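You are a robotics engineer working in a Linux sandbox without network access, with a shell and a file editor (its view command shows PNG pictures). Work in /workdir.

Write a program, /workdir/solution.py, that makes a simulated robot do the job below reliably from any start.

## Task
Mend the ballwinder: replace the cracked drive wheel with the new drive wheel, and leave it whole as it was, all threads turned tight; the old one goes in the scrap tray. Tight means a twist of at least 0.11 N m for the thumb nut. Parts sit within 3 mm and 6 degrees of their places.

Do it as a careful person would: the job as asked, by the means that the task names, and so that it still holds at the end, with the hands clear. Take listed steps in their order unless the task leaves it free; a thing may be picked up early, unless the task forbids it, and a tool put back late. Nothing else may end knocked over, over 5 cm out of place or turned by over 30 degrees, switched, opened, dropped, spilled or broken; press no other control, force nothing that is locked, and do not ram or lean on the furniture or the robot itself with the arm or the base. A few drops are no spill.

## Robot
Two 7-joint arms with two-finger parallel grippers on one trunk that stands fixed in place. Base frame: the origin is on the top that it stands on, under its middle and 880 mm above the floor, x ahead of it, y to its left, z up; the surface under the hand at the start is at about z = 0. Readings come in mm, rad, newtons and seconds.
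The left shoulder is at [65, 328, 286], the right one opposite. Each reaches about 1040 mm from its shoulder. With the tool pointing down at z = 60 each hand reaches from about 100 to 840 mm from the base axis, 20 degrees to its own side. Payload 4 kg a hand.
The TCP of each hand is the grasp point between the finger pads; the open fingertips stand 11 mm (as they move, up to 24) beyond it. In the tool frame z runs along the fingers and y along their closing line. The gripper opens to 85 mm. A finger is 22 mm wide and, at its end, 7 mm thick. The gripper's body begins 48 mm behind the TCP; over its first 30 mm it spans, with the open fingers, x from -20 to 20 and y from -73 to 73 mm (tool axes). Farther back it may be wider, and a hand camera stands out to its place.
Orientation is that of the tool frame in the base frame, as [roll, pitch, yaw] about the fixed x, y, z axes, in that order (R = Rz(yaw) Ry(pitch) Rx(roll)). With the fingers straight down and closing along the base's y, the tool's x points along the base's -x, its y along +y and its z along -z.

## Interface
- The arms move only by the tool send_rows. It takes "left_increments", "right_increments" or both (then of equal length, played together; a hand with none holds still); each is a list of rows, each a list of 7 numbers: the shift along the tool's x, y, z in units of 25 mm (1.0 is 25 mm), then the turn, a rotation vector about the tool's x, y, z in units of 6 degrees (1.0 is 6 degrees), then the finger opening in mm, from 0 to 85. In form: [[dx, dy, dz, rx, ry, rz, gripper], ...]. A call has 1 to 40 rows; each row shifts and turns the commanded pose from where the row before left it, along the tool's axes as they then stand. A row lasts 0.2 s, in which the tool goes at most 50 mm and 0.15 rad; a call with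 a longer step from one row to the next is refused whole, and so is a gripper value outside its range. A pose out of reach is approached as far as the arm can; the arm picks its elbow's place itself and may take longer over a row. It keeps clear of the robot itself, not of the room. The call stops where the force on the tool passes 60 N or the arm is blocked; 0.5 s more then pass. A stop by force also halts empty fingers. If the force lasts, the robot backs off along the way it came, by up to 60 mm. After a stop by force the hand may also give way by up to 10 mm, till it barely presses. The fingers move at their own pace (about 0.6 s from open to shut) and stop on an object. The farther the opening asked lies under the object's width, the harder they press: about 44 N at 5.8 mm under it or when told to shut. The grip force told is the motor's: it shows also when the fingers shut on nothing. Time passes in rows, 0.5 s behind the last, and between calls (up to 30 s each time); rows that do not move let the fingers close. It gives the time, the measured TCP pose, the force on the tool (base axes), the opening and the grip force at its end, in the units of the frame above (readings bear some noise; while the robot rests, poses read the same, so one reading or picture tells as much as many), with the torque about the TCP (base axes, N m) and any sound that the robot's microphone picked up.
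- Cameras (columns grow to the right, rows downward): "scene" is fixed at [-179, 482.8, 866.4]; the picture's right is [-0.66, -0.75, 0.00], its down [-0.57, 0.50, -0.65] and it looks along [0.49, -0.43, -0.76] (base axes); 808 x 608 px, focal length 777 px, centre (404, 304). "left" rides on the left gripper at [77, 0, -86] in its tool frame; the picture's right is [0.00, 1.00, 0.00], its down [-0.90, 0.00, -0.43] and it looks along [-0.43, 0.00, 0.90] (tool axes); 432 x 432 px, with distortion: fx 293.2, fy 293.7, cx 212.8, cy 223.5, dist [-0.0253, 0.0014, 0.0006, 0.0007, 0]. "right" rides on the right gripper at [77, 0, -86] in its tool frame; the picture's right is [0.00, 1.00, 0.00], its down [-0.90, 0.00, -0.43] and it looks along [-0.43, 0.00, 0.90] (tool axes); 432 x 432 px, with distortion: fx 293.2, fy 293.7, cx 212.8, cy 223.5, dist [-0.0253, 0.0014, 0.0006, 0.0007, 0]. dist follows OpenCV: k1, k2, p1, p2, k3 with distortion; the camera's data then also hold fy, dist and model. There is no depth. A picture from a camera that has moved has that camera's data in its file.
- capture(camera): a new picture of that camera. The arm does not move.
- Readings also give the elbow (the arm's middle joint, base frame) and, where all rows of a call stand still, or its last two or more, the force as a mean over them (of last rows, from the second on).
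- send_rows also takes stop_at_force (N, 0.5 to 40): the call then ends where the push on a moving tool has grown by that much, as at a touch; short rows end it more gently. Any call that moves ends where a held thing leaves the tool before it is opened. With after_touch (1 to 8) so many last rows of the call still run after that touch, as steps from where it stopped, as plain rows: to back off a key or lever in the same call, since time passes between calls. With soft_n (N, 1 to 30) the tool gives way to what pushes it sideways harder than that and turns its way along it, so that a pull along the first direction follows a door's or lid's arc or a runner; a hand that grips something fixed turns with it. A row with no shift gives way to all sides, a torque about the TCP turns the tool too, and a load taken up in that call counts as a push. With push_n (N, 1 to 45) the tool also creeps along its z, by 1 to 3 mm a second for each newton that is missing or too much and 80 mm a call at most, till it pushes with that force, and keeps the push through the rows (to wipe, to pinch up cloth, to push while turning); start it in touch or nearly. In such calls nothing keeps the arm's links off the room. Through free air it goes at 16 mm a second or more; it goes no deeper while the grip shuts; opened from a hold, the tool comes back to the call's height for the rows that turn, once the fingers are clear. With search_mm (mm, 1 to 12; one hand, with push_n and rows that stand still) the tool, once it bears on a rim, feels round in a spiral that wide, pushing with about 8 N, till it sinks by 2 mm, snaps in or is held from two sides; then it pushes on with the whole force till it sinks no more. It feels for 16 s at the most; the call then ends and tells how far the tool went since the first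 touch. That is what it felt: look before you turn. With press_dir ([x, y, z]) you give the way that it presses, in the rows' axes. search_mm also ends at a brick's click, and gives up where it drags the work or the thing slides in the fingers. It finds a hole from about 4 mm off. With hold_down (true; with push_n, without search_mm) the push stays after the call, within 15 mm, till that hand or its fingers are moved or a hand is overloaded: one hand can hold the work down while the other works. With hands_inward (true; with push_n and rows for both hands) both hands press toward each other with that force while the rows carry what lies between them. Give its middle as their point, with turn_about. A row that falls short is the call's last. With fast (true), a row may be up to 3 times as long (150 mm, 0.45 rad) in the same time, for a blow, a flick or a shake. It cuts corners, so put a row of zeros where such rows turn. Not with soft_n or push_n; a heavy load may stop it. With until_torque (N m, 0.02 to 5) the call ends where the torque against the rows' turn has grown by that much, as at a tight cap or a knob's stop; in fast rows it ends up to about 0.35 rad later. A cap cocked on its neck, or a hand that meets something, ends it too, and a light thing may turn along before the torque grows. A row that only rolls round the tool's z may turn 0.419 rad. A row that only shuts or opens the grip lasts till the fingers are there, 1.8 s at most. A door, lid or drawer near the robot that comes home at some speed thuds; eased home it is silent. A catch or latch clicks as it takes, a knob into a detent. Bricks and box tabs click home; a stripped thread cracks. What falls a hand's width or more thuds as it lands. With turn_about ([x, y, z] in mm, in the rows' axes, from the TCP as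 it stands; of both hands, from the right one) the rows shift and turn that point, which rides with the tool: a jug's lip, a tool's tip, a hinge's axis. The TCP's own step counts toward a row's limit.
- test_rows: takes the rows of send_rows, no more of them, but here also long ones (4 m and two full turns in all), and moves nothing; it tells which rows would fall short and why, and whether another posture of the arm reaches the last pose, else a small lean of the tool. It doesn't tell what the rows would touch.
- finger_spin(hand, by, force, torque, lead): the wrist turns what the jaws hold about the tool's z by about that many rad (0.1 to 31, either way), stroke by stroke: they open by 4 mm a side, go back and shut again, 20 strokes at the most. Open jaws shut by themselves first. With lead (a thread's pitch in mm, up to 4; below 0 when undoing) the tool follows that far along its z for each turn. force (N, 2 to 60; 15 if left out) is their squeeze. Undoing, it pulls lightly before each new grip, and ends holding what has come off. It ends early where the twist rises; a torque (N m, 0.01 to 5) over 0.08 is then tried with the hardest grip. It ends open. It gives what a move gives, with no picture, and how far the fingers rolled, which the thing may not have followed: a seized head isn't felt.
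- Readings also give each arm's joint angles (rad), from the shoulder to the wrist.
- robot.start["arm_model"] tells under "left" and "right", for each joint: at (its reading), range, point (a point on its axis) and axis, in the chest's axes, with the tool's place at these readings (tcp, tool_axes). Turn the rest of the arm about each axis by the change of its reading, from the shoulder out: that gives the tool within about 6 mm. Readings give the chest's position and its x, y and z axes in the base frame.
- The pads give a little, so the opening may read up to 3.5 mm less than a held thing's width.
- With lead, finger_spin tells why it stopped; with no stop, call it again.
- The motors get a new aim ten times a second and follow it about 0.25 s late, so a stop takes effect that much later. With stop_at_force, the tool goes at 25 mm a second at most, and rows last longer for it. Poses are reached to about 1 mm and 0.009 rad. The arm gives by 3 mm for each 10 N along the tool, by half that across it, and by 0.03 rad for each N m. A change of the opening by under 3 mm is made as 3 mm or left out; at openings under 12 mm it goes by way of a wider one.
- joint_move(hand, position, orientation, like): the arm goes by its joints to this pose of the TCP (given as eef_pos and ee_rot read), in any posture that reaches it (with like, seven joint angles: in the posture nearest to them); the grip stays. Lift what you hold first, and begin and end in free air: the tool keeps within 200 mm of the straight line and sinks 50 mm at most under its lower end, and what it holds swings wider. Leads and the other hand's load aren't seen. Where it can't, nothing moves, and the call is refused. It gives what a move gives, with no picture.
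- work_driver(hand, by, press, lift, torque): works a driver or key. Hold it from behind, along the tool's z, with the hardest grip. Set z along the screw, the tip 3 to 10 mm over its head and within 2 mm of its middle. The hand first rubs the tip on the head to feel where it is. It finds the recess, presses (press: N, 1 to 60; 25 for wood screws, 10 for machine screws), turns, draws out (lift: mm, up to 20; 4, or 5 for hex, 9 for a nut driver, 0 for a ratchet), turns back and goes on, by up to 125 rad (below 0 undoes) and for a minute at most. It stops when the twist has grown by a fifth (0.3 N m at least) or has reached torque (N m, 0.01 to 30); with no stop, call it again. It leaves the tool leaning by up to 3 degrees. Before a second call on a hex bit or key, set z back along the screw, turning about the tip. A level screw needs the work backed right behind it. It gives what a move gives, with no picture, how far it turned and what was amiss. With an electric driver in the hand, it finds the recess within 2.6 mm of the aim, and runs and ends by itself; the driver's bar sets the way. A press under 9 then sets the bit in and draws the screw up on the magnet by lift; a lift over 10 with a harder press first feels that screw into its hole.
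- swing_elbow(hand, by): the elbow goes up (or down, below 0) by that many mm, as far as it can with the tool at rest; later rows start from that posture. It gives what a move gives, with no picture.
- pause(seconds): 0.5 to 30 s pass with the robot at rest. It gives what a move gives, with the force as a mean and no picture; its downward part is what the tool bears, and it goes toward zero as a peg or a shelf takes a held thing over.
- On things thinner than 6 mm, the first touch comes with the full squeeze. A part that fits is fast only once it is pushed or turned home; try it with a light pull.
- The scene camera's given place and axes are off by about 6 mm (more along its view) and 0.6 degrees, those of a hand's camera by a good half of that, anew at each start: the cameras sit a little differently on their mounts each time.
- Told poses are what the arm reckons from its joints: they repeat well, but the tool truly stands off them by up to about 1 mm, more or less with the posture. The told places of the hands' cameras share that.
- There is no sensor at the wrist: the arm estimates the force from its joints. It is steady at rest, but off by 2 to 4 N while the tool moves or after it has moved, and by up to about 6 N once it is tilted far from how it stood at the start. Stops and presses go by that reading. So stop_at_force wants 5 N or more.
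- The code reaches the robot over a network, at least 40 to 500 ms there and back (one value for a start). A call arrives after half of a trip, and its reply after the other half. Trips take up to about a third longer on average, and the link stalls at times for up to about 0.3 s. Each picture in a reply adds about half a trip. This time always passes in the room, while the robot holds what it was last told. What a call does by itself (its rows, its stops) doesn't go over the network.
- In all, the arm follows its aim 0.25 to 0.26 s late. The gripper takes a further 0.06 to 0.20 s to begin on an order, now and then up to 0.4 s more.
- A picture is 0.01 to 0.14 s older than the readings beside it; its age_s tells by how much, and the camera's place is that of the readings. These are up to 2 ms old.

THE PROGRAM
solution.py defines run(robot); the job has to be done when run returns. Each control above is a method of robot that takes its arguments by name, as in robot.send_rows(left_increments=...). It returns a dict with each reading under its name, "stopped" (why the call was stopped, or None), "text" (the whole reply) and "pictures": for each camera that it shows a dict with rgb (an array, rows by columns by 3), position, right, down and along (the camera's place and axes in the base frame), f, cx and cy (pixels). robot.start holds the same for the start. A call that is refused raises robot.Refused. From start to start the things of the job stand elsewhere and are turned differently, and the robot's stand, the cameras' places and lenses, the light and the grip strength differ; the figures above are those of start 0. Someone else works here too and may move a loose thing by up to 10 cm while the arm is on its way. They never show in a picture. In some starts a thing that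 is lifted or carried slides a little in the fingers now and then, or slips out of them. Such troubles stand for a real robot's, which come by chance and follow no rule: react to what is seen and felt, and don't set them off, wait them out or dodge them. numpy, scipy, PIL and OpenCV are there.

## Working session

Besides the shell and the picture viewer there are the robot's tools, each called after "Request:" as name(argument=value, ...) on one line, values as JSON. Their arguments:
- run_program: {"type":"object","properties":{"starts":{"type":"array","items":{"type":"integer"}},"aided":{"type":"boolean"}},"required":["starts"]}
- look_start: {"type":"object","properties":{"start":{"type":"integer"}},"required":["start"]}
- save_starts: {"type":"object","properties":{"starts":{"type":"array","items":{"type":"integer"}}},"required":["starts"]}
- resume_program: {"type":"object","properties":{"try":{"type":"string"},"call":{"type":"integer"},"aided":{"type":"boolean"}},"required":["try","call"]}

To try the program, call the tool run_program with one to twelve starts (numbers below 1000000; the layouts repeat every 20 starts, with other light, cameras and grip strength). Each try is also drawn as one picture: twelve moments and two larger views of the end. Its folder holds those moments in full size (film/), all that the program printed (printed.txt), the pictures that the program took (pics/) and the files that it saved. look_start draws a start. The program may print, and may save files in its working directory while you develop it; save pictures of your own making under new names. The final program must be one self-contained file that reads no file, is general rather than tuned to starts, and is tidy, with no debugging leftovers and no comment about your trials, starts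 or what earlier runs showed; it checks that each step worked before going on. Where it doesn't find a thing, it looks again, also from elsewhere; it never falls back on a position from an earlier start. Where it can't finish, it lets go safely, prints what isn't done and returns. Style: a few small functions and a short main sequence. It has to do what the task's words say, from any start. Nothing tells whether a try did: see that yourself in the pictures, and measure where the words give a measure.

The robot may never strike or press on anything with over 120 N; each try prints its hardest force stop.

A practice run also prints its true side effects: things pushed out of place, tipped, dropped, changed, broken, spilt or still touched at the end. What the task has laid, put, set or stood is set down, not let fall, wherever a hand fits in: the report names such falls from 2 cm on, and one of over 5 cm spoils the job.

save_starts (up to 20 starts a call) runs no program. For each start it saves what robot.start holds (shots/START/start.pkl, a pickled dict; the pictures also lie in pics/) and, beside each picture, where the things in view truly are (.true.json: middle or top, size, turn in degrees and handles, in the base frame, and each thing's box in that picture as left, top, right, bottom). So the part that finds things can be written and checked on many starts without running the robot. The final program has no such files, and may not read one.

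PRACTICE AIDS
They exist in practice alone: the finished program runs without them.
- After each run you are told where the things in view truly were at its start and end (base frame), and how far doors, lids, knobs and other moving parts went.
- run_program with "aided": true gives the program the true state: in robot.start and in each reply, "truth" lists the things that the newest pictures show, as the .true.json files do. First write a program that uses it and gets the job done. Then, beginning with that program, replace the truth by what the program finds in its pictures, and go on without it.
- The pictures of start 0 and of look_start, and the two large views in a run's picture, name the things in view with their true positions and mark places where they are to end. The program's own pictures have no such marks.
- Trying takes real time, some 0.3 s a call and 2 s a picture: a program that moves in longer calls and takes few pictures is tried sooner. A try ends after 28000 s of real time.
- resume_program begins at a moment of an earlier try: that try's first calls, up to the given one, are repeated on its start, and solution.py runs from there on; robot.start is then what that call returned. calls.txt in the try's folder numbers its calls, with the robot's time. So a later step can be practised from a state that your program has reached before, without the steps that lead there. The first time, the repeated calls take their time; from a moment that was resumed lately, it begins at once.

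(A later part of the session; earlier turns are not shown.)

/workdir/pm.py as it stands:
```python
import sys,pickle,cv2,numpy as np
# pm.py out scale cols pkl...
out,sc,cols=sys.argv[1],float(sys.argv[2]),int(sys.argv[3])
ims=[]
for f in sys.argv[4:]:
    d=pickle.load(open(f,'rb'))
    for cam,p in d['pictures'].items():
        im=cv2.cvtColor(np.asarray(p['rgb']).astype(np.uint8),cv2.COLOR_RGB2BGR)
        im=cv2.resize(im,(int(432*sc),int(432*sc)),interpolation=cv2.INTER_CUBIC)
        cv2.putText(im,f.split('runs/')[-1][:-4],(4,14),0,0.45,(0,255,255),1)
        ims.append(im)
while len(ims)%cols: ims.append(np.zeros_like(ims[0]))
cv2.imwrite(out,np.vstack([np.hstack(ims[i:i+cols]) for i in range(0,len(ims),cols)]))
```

View /workdir/my/m1.png

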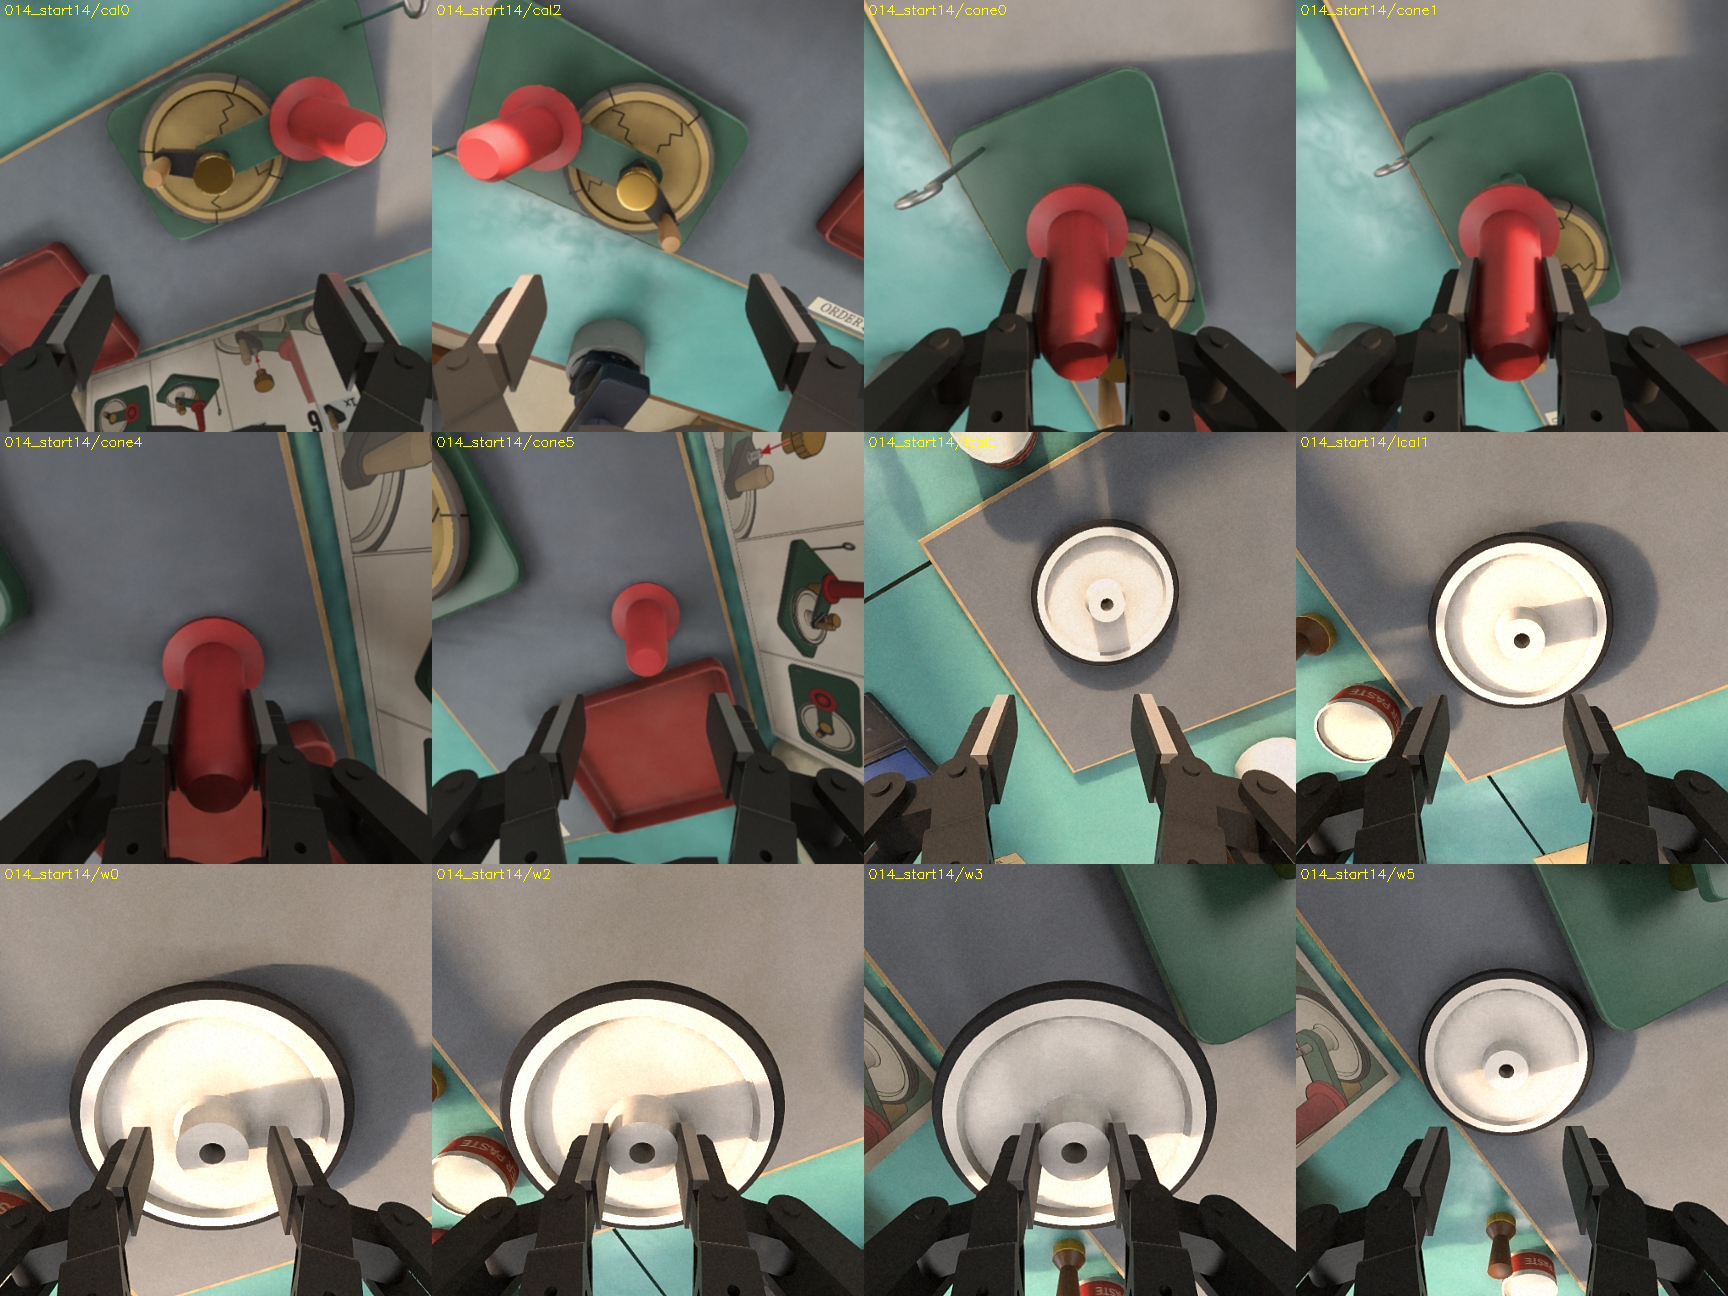

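View /workdir/my/m2.png

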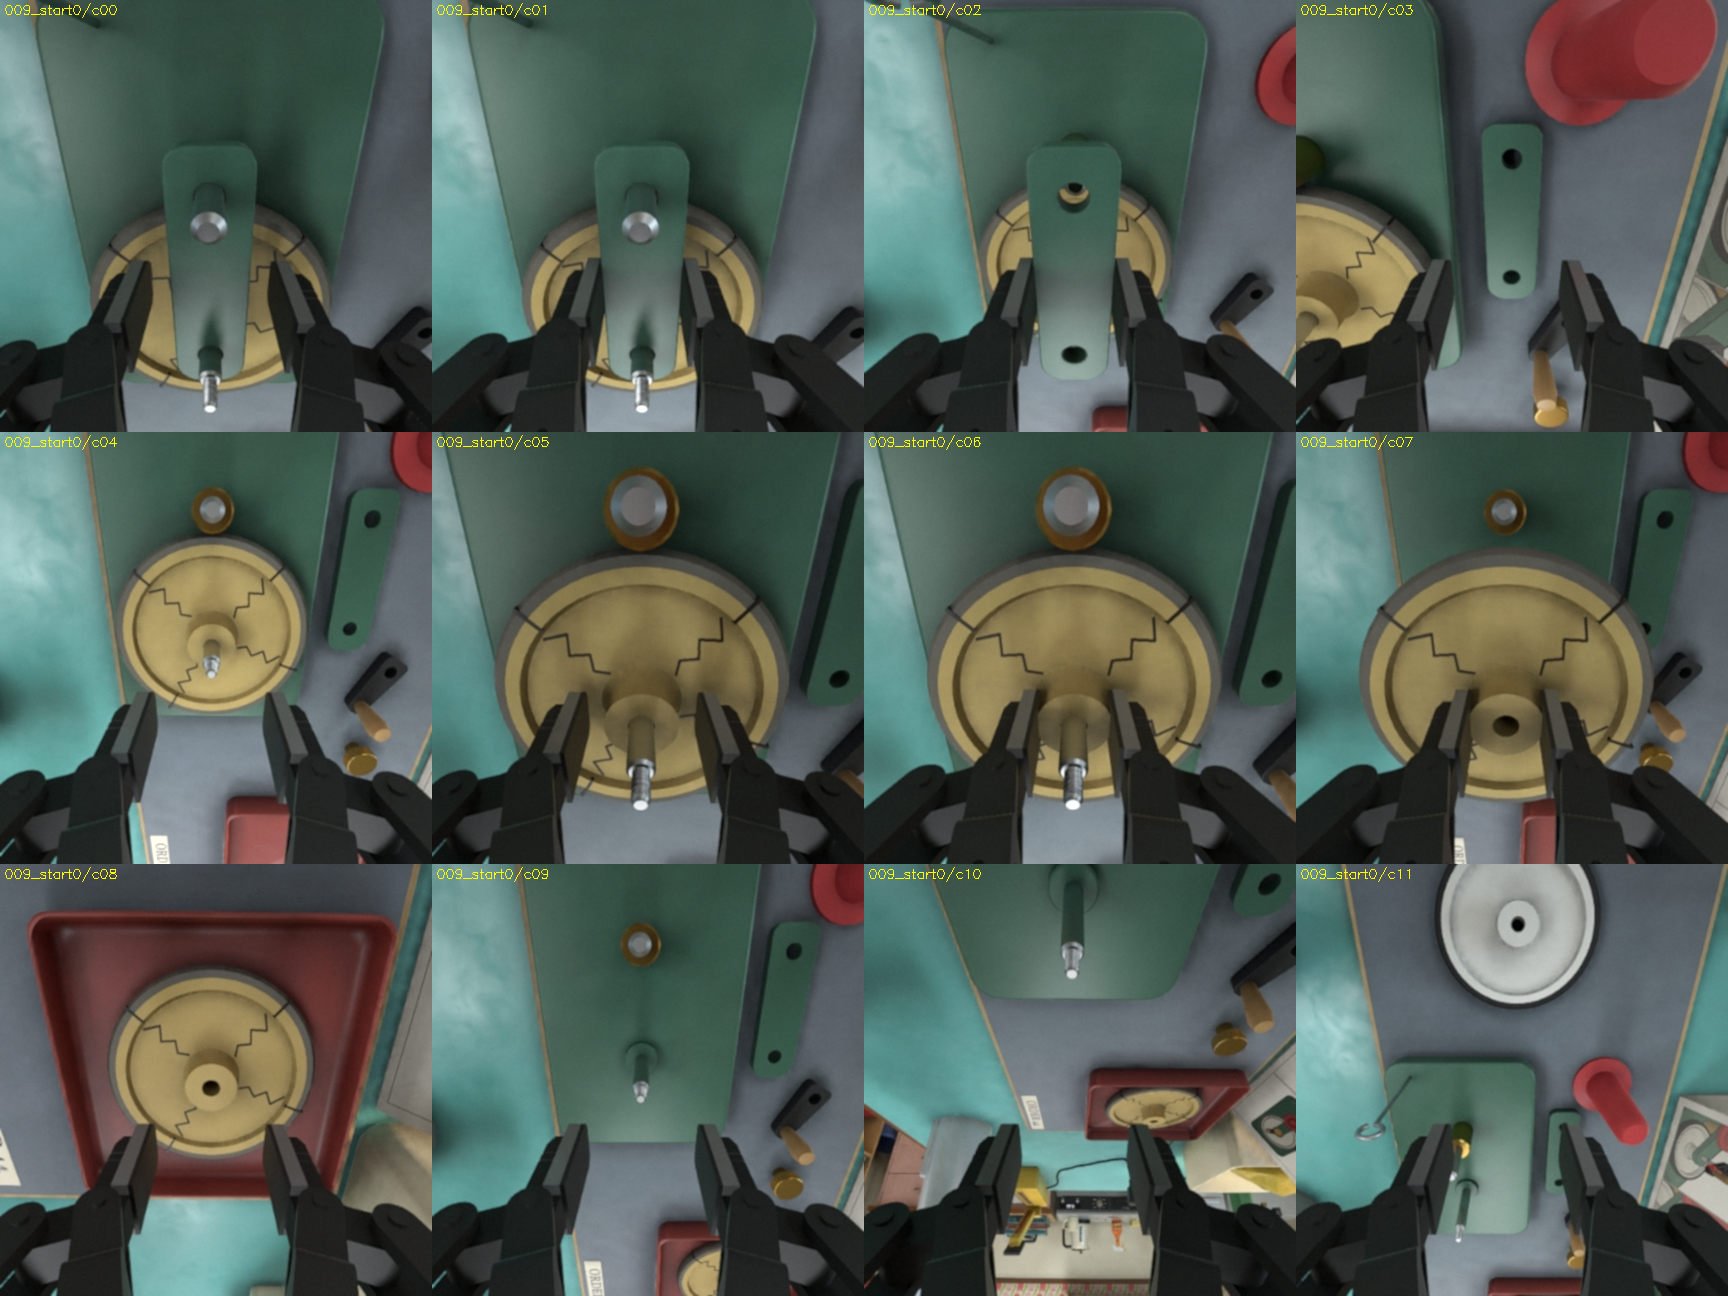

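```bash
cd /workdir; python3 - <<'EOF'
import pickle,glob,numpy as np
d=pickle.load(open('runs/009_start0/c00.pkl','rb'))
for t in d['truth']: print(t)
p=d['pictures']['right']; print({k:v for k,v in p.items() if k!='rgb'}, p['rgb'].dtype)
print(d['right_eef_pos'],d['right_ee_rot'])
for f in sorted(glob.glob('runs/0*/*.pkl')):
    if '014' in f and 'start1/' not in f: continue
    d=pickle.load(open(f,'rb')); c=list(d['pictures'])[0]
    print(f[5:-4],c[0],[round(x) for x in d.get(c+'_eef_pos',[])],round(d.get(c+'_gripper_width',0)),end=' | ')
EOF
```

```text
{'name': 'drive wheel', 'centre': [307.0, 340.0, 25.0], 'size': [130.0, 130.0, 26.0], 'yaw': -8.0, 'tilt': 0, 'foot_top_z': [12.0, 38.0]}
{'name': 'winder bridge', 'centre': [254.0, 118.0, 69.0], 'size': [113.0, 32.0, 10.0], 'yaw': -90.0, 'tilt': 0, 'foot_top_z': [64.0, 74.0]}
{'name': 'winder crank', 'centre': [392.0, 25.0, 37.0], 'size': [58.0, 24.0, 50.0], 'yaw': -120.0, 'tilt': 0, 'foot_top_z': [12.0, 62.0]}
{'name': 'winder cone', 'centre': [394.0, 200.0, 57.0], 'size': [58.0, 55.0, 90.0], 'yaw': -90.0, 'tilt': 0, 'foot_top_z': [12.0, 102.0]}
{'name': 'thumb nut', 'centre': [393.0, -51.0, 24.0], 'size': [28.0, 28.0, 23.0], 'yaw': 177.0, 'tilt': 0, 'foot_top_z': [12.0, 35.0]}
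{'name': 'cracked drive wheel', 'centre': [254.0, 80.0, 51.0], 'size': [130.0, 130.0, 26.0], 'yaw': -90.0, 'tilt': 0, 'foot_top_z': [38.0, 64.0]}
{'name': 'scrap tray', 'top': [360.0, -205.0, 16.0], 'size': [168.0, 168.0], 'yaw': -90.0}
{'name': 'ballwinder base', 'centre': [254.0, 115.0, 71.0], 'size': [230.0, 144.0, 119.0], 'yaw': -90.0, 'tilt': 0, 'foot_top_z': [12.0, 131.0]}
{'name': 'winder repair board', 'centre': [320.0, 115.0, 6.0], 'size': [880.0, 296.0, 12.0], 'yaw': -90.0, 'tilt': 0, 'foot_top_z': [0.0, 12.0]}
{'name': 'paste dauber', 'centre': [500.0, 370.0, 30.0], 'size': [32.0, 32.0, 59.0], 'yaw': 90.0, 'tilt': 0, 'foot_top_z': [0.0, 59.0]}
{'name': 'paste pot', 'centre': [510.0, 450.0, 15.0], 'size': [62.0, 62.0, 29.0], 'yaw': -90.0, 'tilt': 0, 'foot_top_z': [0.0, 29.0]}
{'name': 'scrap tray', 'centre': [360.0, -205.0, 25.0], 'size': [180.0, 180.0, 26.0], 'yaw': -90.0, 'tilt': 0, 'foot_top_z': [12.0, 38.0]}
{'name': 'leaflet', 'centre': [580.0, -28.0, 133.0], 'size': [420.0, 193.0, 265.0], 'yaw': -90.0, 'tilt': 0, 'foot_top_z': [0.0, 265.0]}
{'name': 'pattern weight', 'centre': [620.0, 520.0, 23.0], 'size': [66.0, 66.0, 45.0], 'yaw': 90.0, 'tilt': 0, 'foot_top_z': [0.0, 45.0]}
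{'name': 'pattern weight', 'centre': [620.0, 600.0, 23.0], 'size': [66.0, 66.0, 45.0], 'yaw': 90.0, 'tilt': 0, 'foot_top_z': [0.0, 45.0]}
{'name': 'repair ticket', 'centre': [430.0, 760.0, 1.0], 'size': [100.0, 70.0, 2.0], 'yaw': -90.0, 'tilt': 0, 'foot_top_z': [0.0, 2.0]}
{'position': array([253.5, 193.4, 175.5]), 'right': array([ 1.    , -0.0064, -0.001 ]), 'down': array([-0.0052, -0.9039,  0.4276]), 'along': array([-0.0036, -0.4275, -0.904 ]), 'f': 293.2, 'cx': 212.8, 'cy': 223.5, 'fy': 293.7, 'dist': array([-0.0253,  0.0014,  0.0006,  0.0007,  0.    ]), 'model': 'radial', 'age_s': 0.018} uint8
[253.8, 117.7, 87.7] [-3.142, -0.004, 1.565]
002_start0/leaf r [] 0 | 003_start0/a r [218, 79, 227] 85 | 003_start0/b r [278, 80, 172] 85 | 003_start0/c r [254, 71, 174] 85 | 003_start0/d r [254, 19, 152] 85 | 003_start0/e r [175, 79, 162] 85 | 003_start0/f l [311, 340, 96] 85 | 003_start0/g l [339, 340, 60] 85 | 003_start0/h l [298, 373, 86] 85 | 003_start0/leaf r [398, -28, 291] 85 | 004_start0/a l [255, 80, 150] 45 | 004_start0/b l [255, 80, 130] 45 | 004_start0/c l [254, 80, 130] 28 | 004_start0/d l [254, 81, 131] 41 | 004_start0/e l [255, 80, 135] 0 | 004_start0/f l [255, 80, 135] 0 | 005_start0/a r [254, 81, 151] 42 | 005_start0/b r [254, 80, 123] 42 | 005_start0/e r [254, 80, 124] 41 | 005_start0/f r [254, 81, 125] 28 | 006_start0/a r [254, 80, 126] 28 | 006_start0/b r [253, 80, 147] 28 | 006_start0/c r [398, -46, 131] 45 | 006_start0/d r [254, 81, 147] 45 | 007_start0/a r [254, 80, 137] 28 | 007_start0/b r [254, 80, 160] 40 | 007_start0/c r [394, -50, 41] 46 | 007_start0/d r [254, 81, 129] 46 | 008_start0/b r [254, 80, 160] 28 | 008_start0/d r [247, 70, 130] 45 | 008_start0/d2 r [249, 69, 102] 37 | 008_start0/d3 r [248, 70, 102] 22 | 008_start0/d4 r [249, 70, 136] 22 |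 008_start0/e r [254, 157, 241] 50 | 008_start0/e2 r [254, 157, 139] 30 | 008_start0/e3 r [254, 156, 150] 30 | 008_start0/e4 r [255, 157, 185] 30 | 008_start0/f r [254, 119, 150] 50 | 008_start0/park0 r [394, -50, 98] 45 | 008_start0/park1 r [394, 30, 90] 45 | 008_start0/park2 r [394, 199, 128] 55 | 009_start0/c00 r [254, 118, 88] 50 | 009_start0/c01 r [254, 118, 88] 32 | 009_start0/c02 r [253, 119, 130] 32 | 009_start0/c03 r [357, 116, 96] 46 | 009_start0/c04 r [253, 79, 150] 46 | 009_start0/c05 r [254, 80, 75] 46 | 009_start0/c06 r [254, 80, 75] 29 | 009_start0/c07 r [254, 80, 150] 29 | 009_start0/c08 r [360, -205, 113] 46 | 009_start0/c09 r [254, 80, 160] 46 | 009_start0/c10 r [255, 50, 171] 46 | 009_start0/c11 r [299, 250, 200] 46 | 009_start0/c12 r [307, 340, 111] 46 | 009_start0/c13 r [306, 340, 49] 46 | 010_start0/c00 r [253, 80, 145] 30 | 010_start0/c01 r [254, 80, 74] 30 | 010_start0/c02 r [254, 118, 130] 23 | 010_start0/c03 r [253, 119, 82] 23 | 010_start0/c04 r [255, 157, 168] 29 | 010_start0/c05 r [254, 157, 143] 29 | 010_start0/c06 r [254, 157, 142] 29 | 010_start0/c07 r [249, 69, 135] 22 | 010_start0/c08 r [248, 70, 95] 22 | 010_start0/c09 r [254, 80, 143] 28 | 010_start0/c10 r [254, 80, 130] 28 | 010_start0/c11 r [253, 80, 130] 28 | 010_start0/c12 r [253, 80, 129] 28 | 010_start0/c13 r [253, 80, 128] 28 | 011_start0/c00 r [254, 80, 124] 28 | 011_start0/c01 r [253, 80, 124] 28 | 011_start0/c02 r [253, 80, 124] 28 | 011_start0/c03 r [253, 80, 124] 28 | 011_start0/c04 r [253, 80, 123] 28 | 012_start0/c00 r [253, 80, 123] 28 | 012_start0/c01 r [252, 80, 123] 28 | 012_start0/c02 r [252, 80, 122] 28 | 012_start0/c03 r [253, 80, 122] 28 | 012_start0/c04 r [252, 80, 121] 28 | 012_start0/c05 r [253, 80, 121] 28 | 012_start0/c06 r [252, 80, 120] 28 | 012_start0/c07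 r [253, 80, 120] 28 | 012_start0/c08 r [253, 80, 120] 28 | 012_start0/c09 r [253, 80, 120] 28 | 012_start0/c10 r [253, 80, 120] 28 | 012_start0/c11 r [253, 80, 120] 28 | 012_start0/c12 r [253, 80, 120] 28 | 013_start0/c00 r [253, 80, 120] 28 | 013_start0/c01 r [254, 81, 120] 28 | 013_start0/c02 r [253, 79, 120] 41 | 013_start0/c03 r [253, 80, 120] 41 | 013_start0/c04 r [254, 80, 122] 28 | 014_start1/cal0 r [223, 120, 214] 85 | 014_start1/cal1 r [205, 139, 230] 85 | 014_start1/cal2 r [194, 120, 205] 85 | 014_start1/cone0 r [204, 207, 141] 29 | 014_start1/cone1 r [205, 206, 185] 29 | 014_start1/cone2 r [349, 207, 199] 29 | 014_start1/cone3 r [348, -9, 95] 29 | 014_start1/cone4 r [350, -9, 79] 29 | 014_start1/cone5 r [348, -10, 170] 55 | 014_start1/lcal0 l [266, 408, 191] 50 | 014_start1/lcal1 l [276, 377, 130] 50 | 014_start1/s_l l [340, 450, 330] 85 | 014_start1/s_r r [280, 0, 340] 85 | 014_start1/tray r [264, -70, 249] 55 | 014_start1/w0 l [268, 383, 49] 50 | 014_start1/w1 l [269, 383, 50] 29 | 014_start1/w2 l [268, 382, 109] 29 | 014_start1/w3 l [352, 265, 110] 29 | 014_start1/w4 l [352, 264, 50] 29 | 014_start1/w5 l [352, 264, 139] 50 | 
```

```bash
cd /workdir; python3 pm.py my/m1.png 1 4 runs/008_start0/{b,park0,park1,park2,d,d2,d3,d4,e,e2,e3,f}.pkl
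```

```text
(no output)
```

View /workdir/my/m1.png

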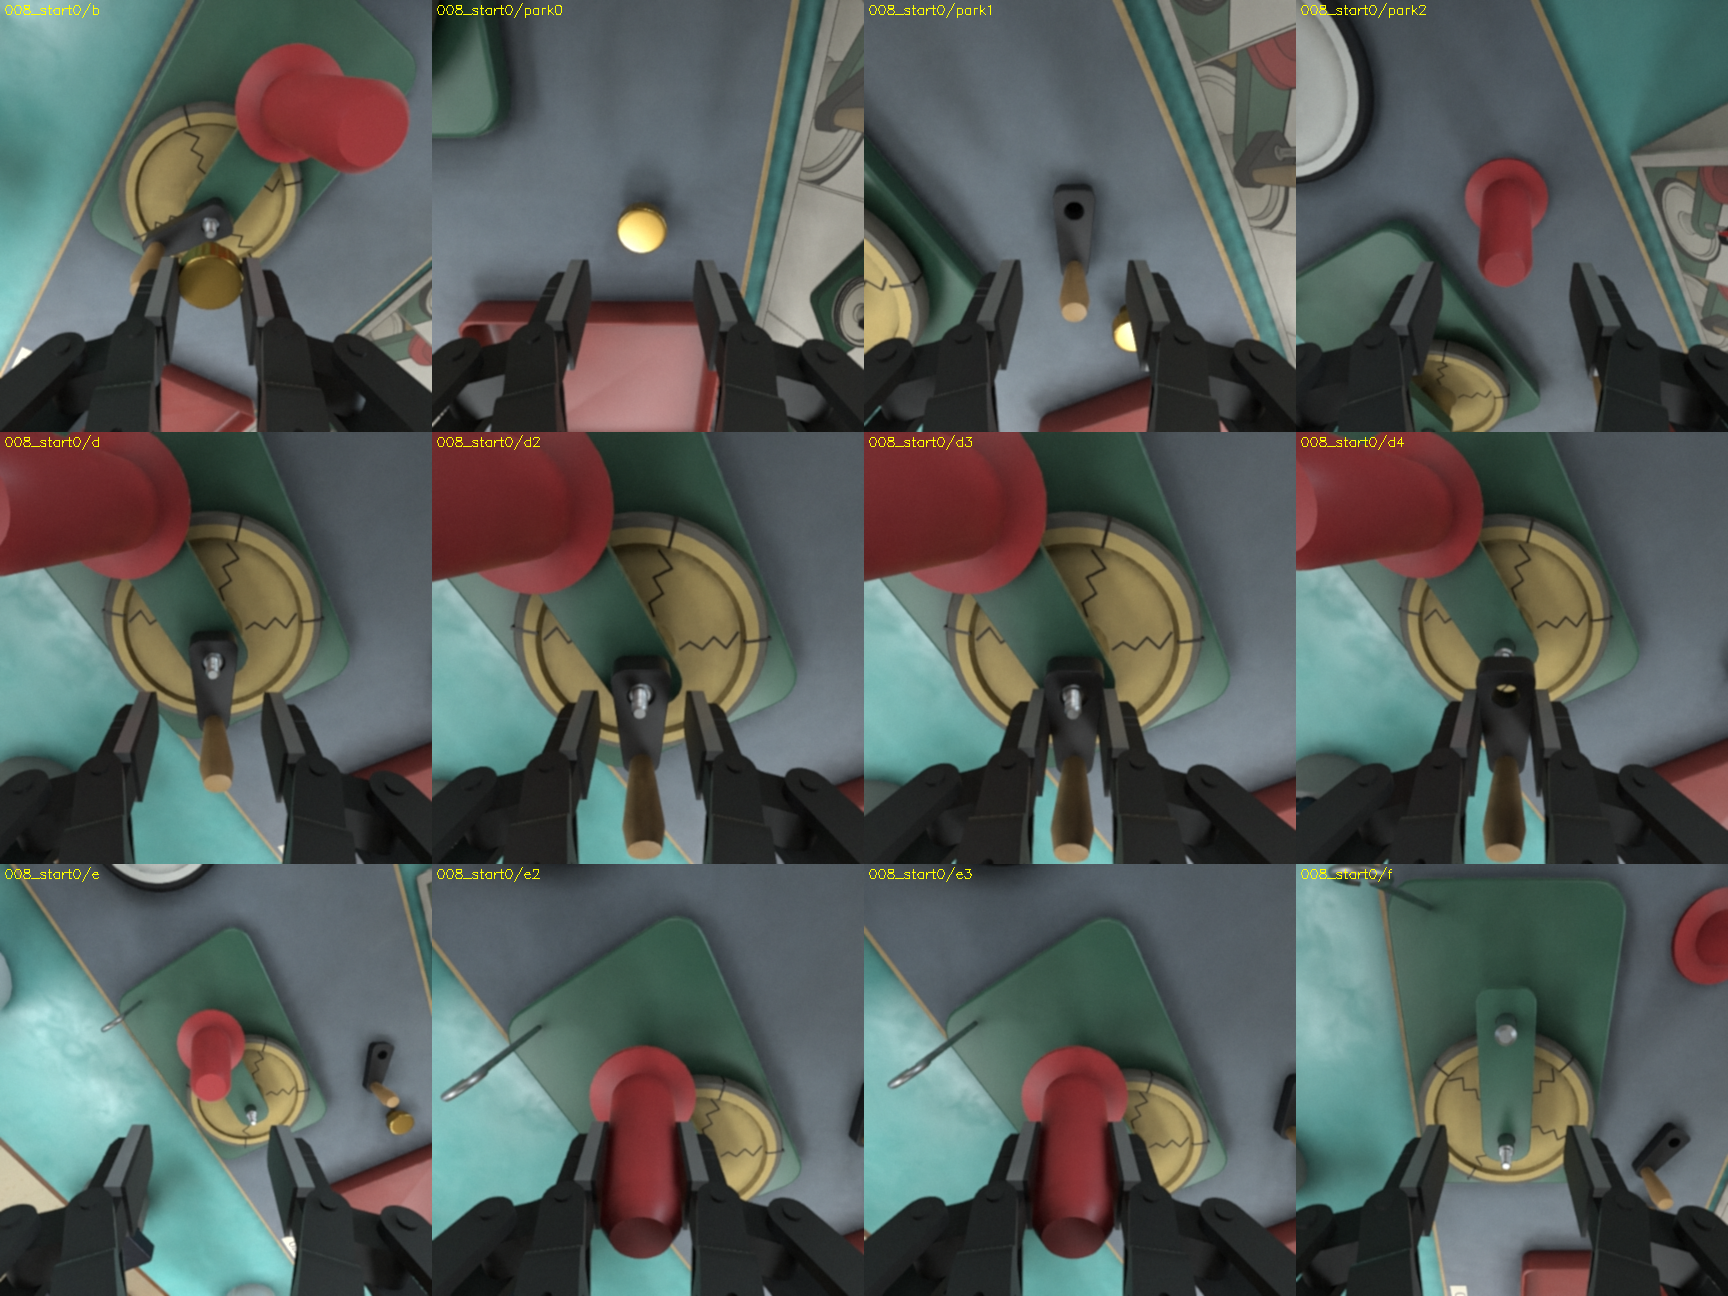

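```bash
mkdir -p /workdir/src; cd /workdir; cat > src/a_head.py <<'EOF'
"""Mend the ballwinder: strip it, scrap the cracked wheel, fit the new one, build it up again.

Lengths are in mm and angles in degrees. A pose is a 4 x 4 matrix. A part's own frame has its
origin at the foot of the bore that goes over the spindle or the post, and its z along that bore.
"""
from collections import namedtuple

import cv2
import numpy as np
from scipy.spatial.transform import Rotation


# ---------------------------------------------------------------- poses

def pose(xyz=(0, 0, 0), turn=(0, 0, 0)):
    """The pose with this origin and this rotation vector."""
    matrix = np.eye(4)
    matrix[:3, :3] = cv2.Rodrigues(np.radians(np.array(turn, float)))[0]
    matrix[:3, 3] = xyz
    return matrix


def upright(x=0, y=0, z=0, yaw=0):
    return pose((x, y, z), (0, 0, yaw))


def nudged(matrix, step):
    """The pose shifted by step[:3] and turned by step[3:] about its origin, in the outer axes."""
    result = matrix.copy()
    result[:3, :3] = pose(turn=step[3:])[:3, :3] @ matrix[:3, :3]
    result[:3, 3] += step[:3]
    return result


def shifted(matrix, x=0, y=0, z=0):
    return pose((x, y, z)) @ matrix


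def inverse(matrix):
    return np.linalg.inv(matrix)


def apply(matrix, points):
    return np.asarray(points, float) @ matrix[:3, :3].T + matrix[:3, 3]


def yaw_of(matrix):
    return np.degrees(np.arctan2(matrix[1, 0], matrix[0, 0]))


def tilt_of(matrix):
    return np.degrees(np.arccos(np.clip(matrix[2, 2], -1, 1)))


def turn_between(first, second):
    """The rotation vector, in the first pose's axes, that leads to the second."""
    return Rotation.from_matrix(first[:3, :3].T @ second[:3, :3]).as_rotvec(degrees=True)


def apart(first, second):
    return np.linalg.norm(first[:2, 3] - second[:2, 3])


def wrapped(angle):
    return (angle + 180) % 360 - 180


def pointing_down(xyz, yaw, tilt=0):
    """A tool pose with the fingers down; the camera stands on the side opposite to yaw."""
    return upright(*xyz, yaw) @ pose(turn=(0, 180 + tilt, 0))


EOF
cat > src/b_shapes.py <<'EOF'
# ---------------------------------------------------------------- shapes

Piece = namedtuple("Piece", "points shade")  # a convex solid, and the shade that it stands out in


def lathe(*profile, x=0, y=0):
    """Points round an upright axis, from (radius, height) pairs."""
    rings = []
    for radius, z in profile:
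        angle = np.linspace(0, 2 * np.pi, 64 if radius > 20 else 32, endpoint=False)
        rings.append(np.c_[x + radius * np.cos(angle), y + radius * np.sin(angle), 0 * angle + z])
    return np.vstack(rings)


def slab(x0, x1, half_width, corner, z0, z1):
    """Points round a plate with rounded corners."""
    return np.vstack([lathe((corner, z0), (corner, z1), x=x, y=side * (half_width - corner))
                      for x in (x0 + corner, x1 - corner) for side in (-1, 1)])


EOF
cat > src/c_vision.py <<'EOF'
# ---------------------------------------------------------------- seeing

EDGE_FLOOR = {"red": 0.008, "green": 0.003, "yellow": 0.006, "light": 0.06, "dark": 0.03}
Outline = namedtuple("Outline", "points normals shades")


def finger_solids(opening):
    """Both fingers with their links, a little oversize, in the tool frame."""
    half, tip = opening / 2, np.interp(opening, (30, 50, 70, 85), (24.5, 23, 18.5, 12.5))
    section = [(12, half - 2.5, tip), (12, half + 11, tip), (12, half - 2.5, tip - 40),
               (20, half + 24, tip - 32), (22, half + 4, -48), (22, 85, -48)]
    return [np.array([(front * x, side * y, z) for x, y, z in section for front in (-1, 1)])
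            for side in (-1, 1)]


class View:
    """One picture of a hand camera, with the tool's pose and the correction of the camera's mount."""

    def __init__(self, picture, tool, opening, mount):
        self.tool, self.opening, self.mount = tool, opening, mount
        self.told = np.eye(4)
        axes = np.column_stack([picture[key] for key in ("right", "down", "along")])
        self.told[:3, :3] = Rotation.from_matrix(axes).as_matrix()
        self.told[:3, 3] = picture["position"]
        self.focal = np.array([picture["f"], picture.get("fy", picture["f"])])
        self.centre = np.array([picture["cx"], picture["cy"]])
        self.distortion = picture.get("dist", np.zeros(5))
        rgb = cv2.GaussianBlur(np.asarray(picture["rgb"], np.float32), (0, 0), 0.7)
        self.size = np.array(rgb.shape[1::-1])
        red, green, blue = rgb.transpose(2, 0, 1)
        total = red + green + blue + 40
        self.shades = {"red": (red - green) / total, "green": (green - np.maximum(red, blue)) / total,
                       "yellow": (np.minimum(red, green) - blue) / total,
                       "light": np.log(total), "dark": -np.log(total)}

    def camera(self):
        return self.told @ pose(self.mount[:3], self.mount[3:])

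    def project(self, points):
        local = apply(inverse(self.camera()), points)
        flat = np.clip(local[..., :2] / np.maximum(local[..., 2:], 1), -2.5, 2.5)
        x, y = flat[..., 0], flat[..., 1]
        k1, k2, p1, p2 = self.distortion[:4]
        r2 = x * x + y * y
        bent = flat * (1 + k1 * r2 + k2 * r2 * r2)[..., None]
        bent[..., 0] += 2 * p1 * x * y + p2 * (r2 + 2 * x * x)
        bent[..., 1] += 2 * p2 * x * y + p1 * (r2 + 2 * y * y)
        return bent * self.focal + self.centre

    def sample(self, shade, pixels):
        flat = pixels.astype(np.float32).reshape(len(pixels), -1, 2)
        values = cv2.remap(self.shades[shade], flat, None, cv2.INTER_LINEAR, borderMode=cv2.BORDER_REPLICATE)
        return values.reshape(pixels.shape[:-1])

    def clear(self, pixels):
        """Which pixels lie in the picture and beside the gripper."""
        free = np.all((pixels > 4) & (pixels < self.size - (5, 26)), axis=-1)
        for solid in finger_solids(self.opening):
            free &= ~covered(pixels, self.project(apply(self.tool, solid)), 1)
        return free


def hull_of(pixels):
    """A convex outline: the indices of its corners, and the sides and outward normals from them on."""
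    order = cv2.convexHull(pixels.astype(np.float32), returnPoints=False).ravel()
    sides = np.roll(pixels[order], -1, axis=0) - pixels[order]
    lengths = np.linalg.norm(sides, axis=1) + 1e-9
    return order, lengths, sides[:, ::-1] * (1, -1) / lengths[:, None]


def covered(pixels, corners, margin):
    order, _, normals = hull_of(corners)
    return np.all(pixels @ normals.T < np.sum(corners[order] * normals, axis=1) + margin, axis=-1)


def outline(view, shape, where, others=(), spacing=4):
    """Points on the visible silhouette of a shape (in its frame), with their normals in the picture."""
    solids = [apply(where, piece.points) for piece in shape]
    around = [apply(place, piece.points) for other, place in others for piece in other]
    drawn = [view.project(solid) for solid in solids + around]
    points, normals, shades = [], [], []
    for index, piece in enumerate(shape):
        if not piece.shade:
            continue
        order, lengths, outward = hull_of(drawn[index])
        ends = np.cumsum(lengths)
        stops = np.arange(0, ends[-1], spacing)
        side = np.searchsorted(ends, stops)
        share = (1 - (ends[side] - stops) / lengths[side])[:, None]
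        rim = piece.points[order[side]] * (1 - share) + piece.points[np.roll(order, -1)[side]] * share
        world = apply(where, rim)
        pixels = view.project(world)
        seen = view.clear(pixels)
        for number, solid in enumerate(solids + around):
            same_shade = number < len(shape) and shape[number].shade == piece.shade
            if number != index:
                in_front = same_shade | (solid[:, 2].max() > world[:, 2] + 3)
                seen &= ~(in_front & covered(pixels, drawn[number], 0 if same_shade else 2))
        points.append(rim[seen])
        normals.append(outward[side][seen])
        shades += [piece.shade] * int(seen.sum())
    return Outline(np.vstack(points), np.vstack(normals), np.array(shades, str))


def edges_near(view, line, where, reach):
    """For each outline point the pixel of the best edge within reach, and a weight (0: no edge)."""
    pixels = view.project(apply(where, line.points))
    steps = np.arange(-reach - 1.5, reach + 1.6, 0.5)
    offsets, weights = np.zeros(len(pixels)), np.zeros(len(pixels))
    for shade in set(line.shades):
        chosen = line.shades == shade
        normals = line.normals[chosen][:, None]
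        across = pixels[chosen][:, None] + steps[:, None] * normals
        profile = np.mean([view.sample(shade, across + k * normals[..., ::-1] * (1, -1))
                           for k in (-1.5, 0, 1.5)], axis=0)
        fall = (profile[:, :-4] - profile[:, 4:]) / 2 / EDGE_FLOOR[shade]
        left, middle, right = fall[:, :-2], fall[:, 1:-1], fall[:, 2:]
        peaks = np.where((middle >= left) & (middle > right) & (middle > 1), middle, 0)
        best = np.argmax(peaks * np.exp(-(steps[3:-3] / reach) ** 2), axis=1)
        row = np.arange(len(best))
        a, b, c = left[row, best], middle[row, best], right[row, best]
        offsets[chosen] = steps[3:-3][best] + 0.25 * (a - c) / np.minimum(a - 2 * b + c, -1e-6)
        weights[chosen] = np.minimum(peaks[row, best] / 3, 1)
    return pixels + np.where(weights > 0, offsets, 0)[:, None] * line.normals, weights


def adjust(views, scene, spread, reaches):
    """Find the values for which scene(values), a list of (shape, pose, hiders), fits the views.

    The values are expected to be 0 within spread. Returns them and the share of the outlines met.
    """
    spread = np.asarray(spread, float)
    values = np.zeros(len(spread))
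    for reach in reaches:
        sights = []
        for number, (shape, where, others) in enumerate(scene(values)):
            for view in views:
                line = outline(view, shape, where, others)
                if len(line.points):
                    sights.append((number, view, line, *edges_near(view, line, where, reach)))
        if sum(len(sight[3]) for sight in sights) < 12:
            return values, 0.0

        def misfit(trial):
            things = scene(trial)
            return np.concatenate([np.sum((view.project(apply(things[number][1], line.points)) - found)
                                          * line.normals, axis=1) for number, view, line, found, _ in sights])

        strength = np.concatenate([sight[4] for sight in sights])
        error = misfit(values)
        slopes = np.column_stack([(misfit(values + 0.01 * axis) - error) / 0.01 for axis in np.eye(len(values))])
        step = np.zeros(len(values))
        for width in np.geomspace(reach, max(reach / 4, 0.8), 5):
            weights = strength / (1 + ((error + slopes @ step) / width) ** 2) ** 2
            normal = slopes.T @ (slopes * weights[:, None]) + np.diag(spread ** -2)
            step = -np.linalg.solve(normal, slopes.T @ (weights * error) + values / spread ** 2)
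        values = values + step
    return values, float(np.mean((strength > 0) & (np.abs(misfit(values)) < 1.5)))


EOF
cat > dv.py <<'EOF'
import pickle,glob,sys,time
for f in ('a_head','b_shapes','c_vision'): exec(open(f'/workdir/src/{f}.py').read())
np.set_printoptions(precision=2, suppress=True, linewidth=170)
def load(f,mount=None):
    d=pickle.load(open('/workdir/runs/'+f+'.pkl','rb')); h=list(d['pictures'])[0]
    T=np.eye(4); T[:3,:3]=Rotation.from_euler('xyz',d[h+'_ee_rot']).as_matrix(); T[:3,3]=d[h+'_eef_pos']
    v=View(d['pictures'][h],T,d[h+'_gripper_width'],np.zeros(6) if mount is None else mount)
    v.rgb=np.asarray(d['pictures'][h]['rgb']); v.truth={t['name']:t for t in d.get('truth',[]) if 'centre' in t}; v.name=f
    return v
def draw(v,things,sc=2,crop=None,fingers=False,all_=False,bg=None):
    im=cv2.cvtColor(v.rgb,cv2.COLOR_RGB2BGR) if bg is None else bg
    im=cv2.resize(im,None,fx=sc,fy=sc,interpolation=cv2.INTER_CUBIC)
    P=lambda p:(int(round((p[0]+.5)*sc-.5)),int(round((p[1]+.5)*sc-.5)))
    for shape,where,others in things:
        l=outline(v,shape,where,others)
        if not len(l.points): continue
        px=v.project(apply(where,l.points)); f,w=edges_near(v,l,where,2.5)
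        for p,q,ww in zip(px,f,w):
            cv2.circle(im,P(p),1,(0,255,0) if ww>0 and np.linalg.norm(p-q)<1.5 else (255,0,255),-1)
    if fingers:
        for s in finger_solids(v.opening):
            q=v.project(apply(v.tool,s)); o=hull_of(q)[0]
            cv2.polylines(im,[np.array([P(p) for p in q[o]])],True,(0,255,255),1)
    if crop is not None:
        x,y,r=crop; im=cv2.getRectSubPix(im,(2*r*sc,2*r*sc),(x*sc,y*sc))
    cv2.putText(im,v.name,(4,14),0,0.45,(0,255,255),1)
    return im
def sheet(ims,cols,out='my/m1.png'):
    ims=list(ims)
    while len(ims)%cols: ims.append(np.zeros_like(ims[0]))
    cv2.imwrite(out,np.vstack([np.hstack(ims[i:i+cols]) for i in range(0,len(ims),cols)]))
EOF
cat > t1.py <<'EOF'
exec(open('dv.py').read())
ims=[]
for f in ['014_start14/cal0','014_start1/cal1','010_start0/c07','009_start0/c02']:
    v=load(f)
    ims.append(draw(v,[],1,fingers=True))
    for s,(a,b) in (('green',(-.1,.12)),('yellow',(-.1,.25)),('dark',(-6.5,-4.3))):
        ims.append(cv2.cvtColor(np.clip((v.shades[s]-a)/(b-a)*255,0,255).astype(np.uint8),cv2.COLOR_GRAY2BGR))
sheet(ims,4)
EOF
python3 t1.py
```

```text
(no output)
```

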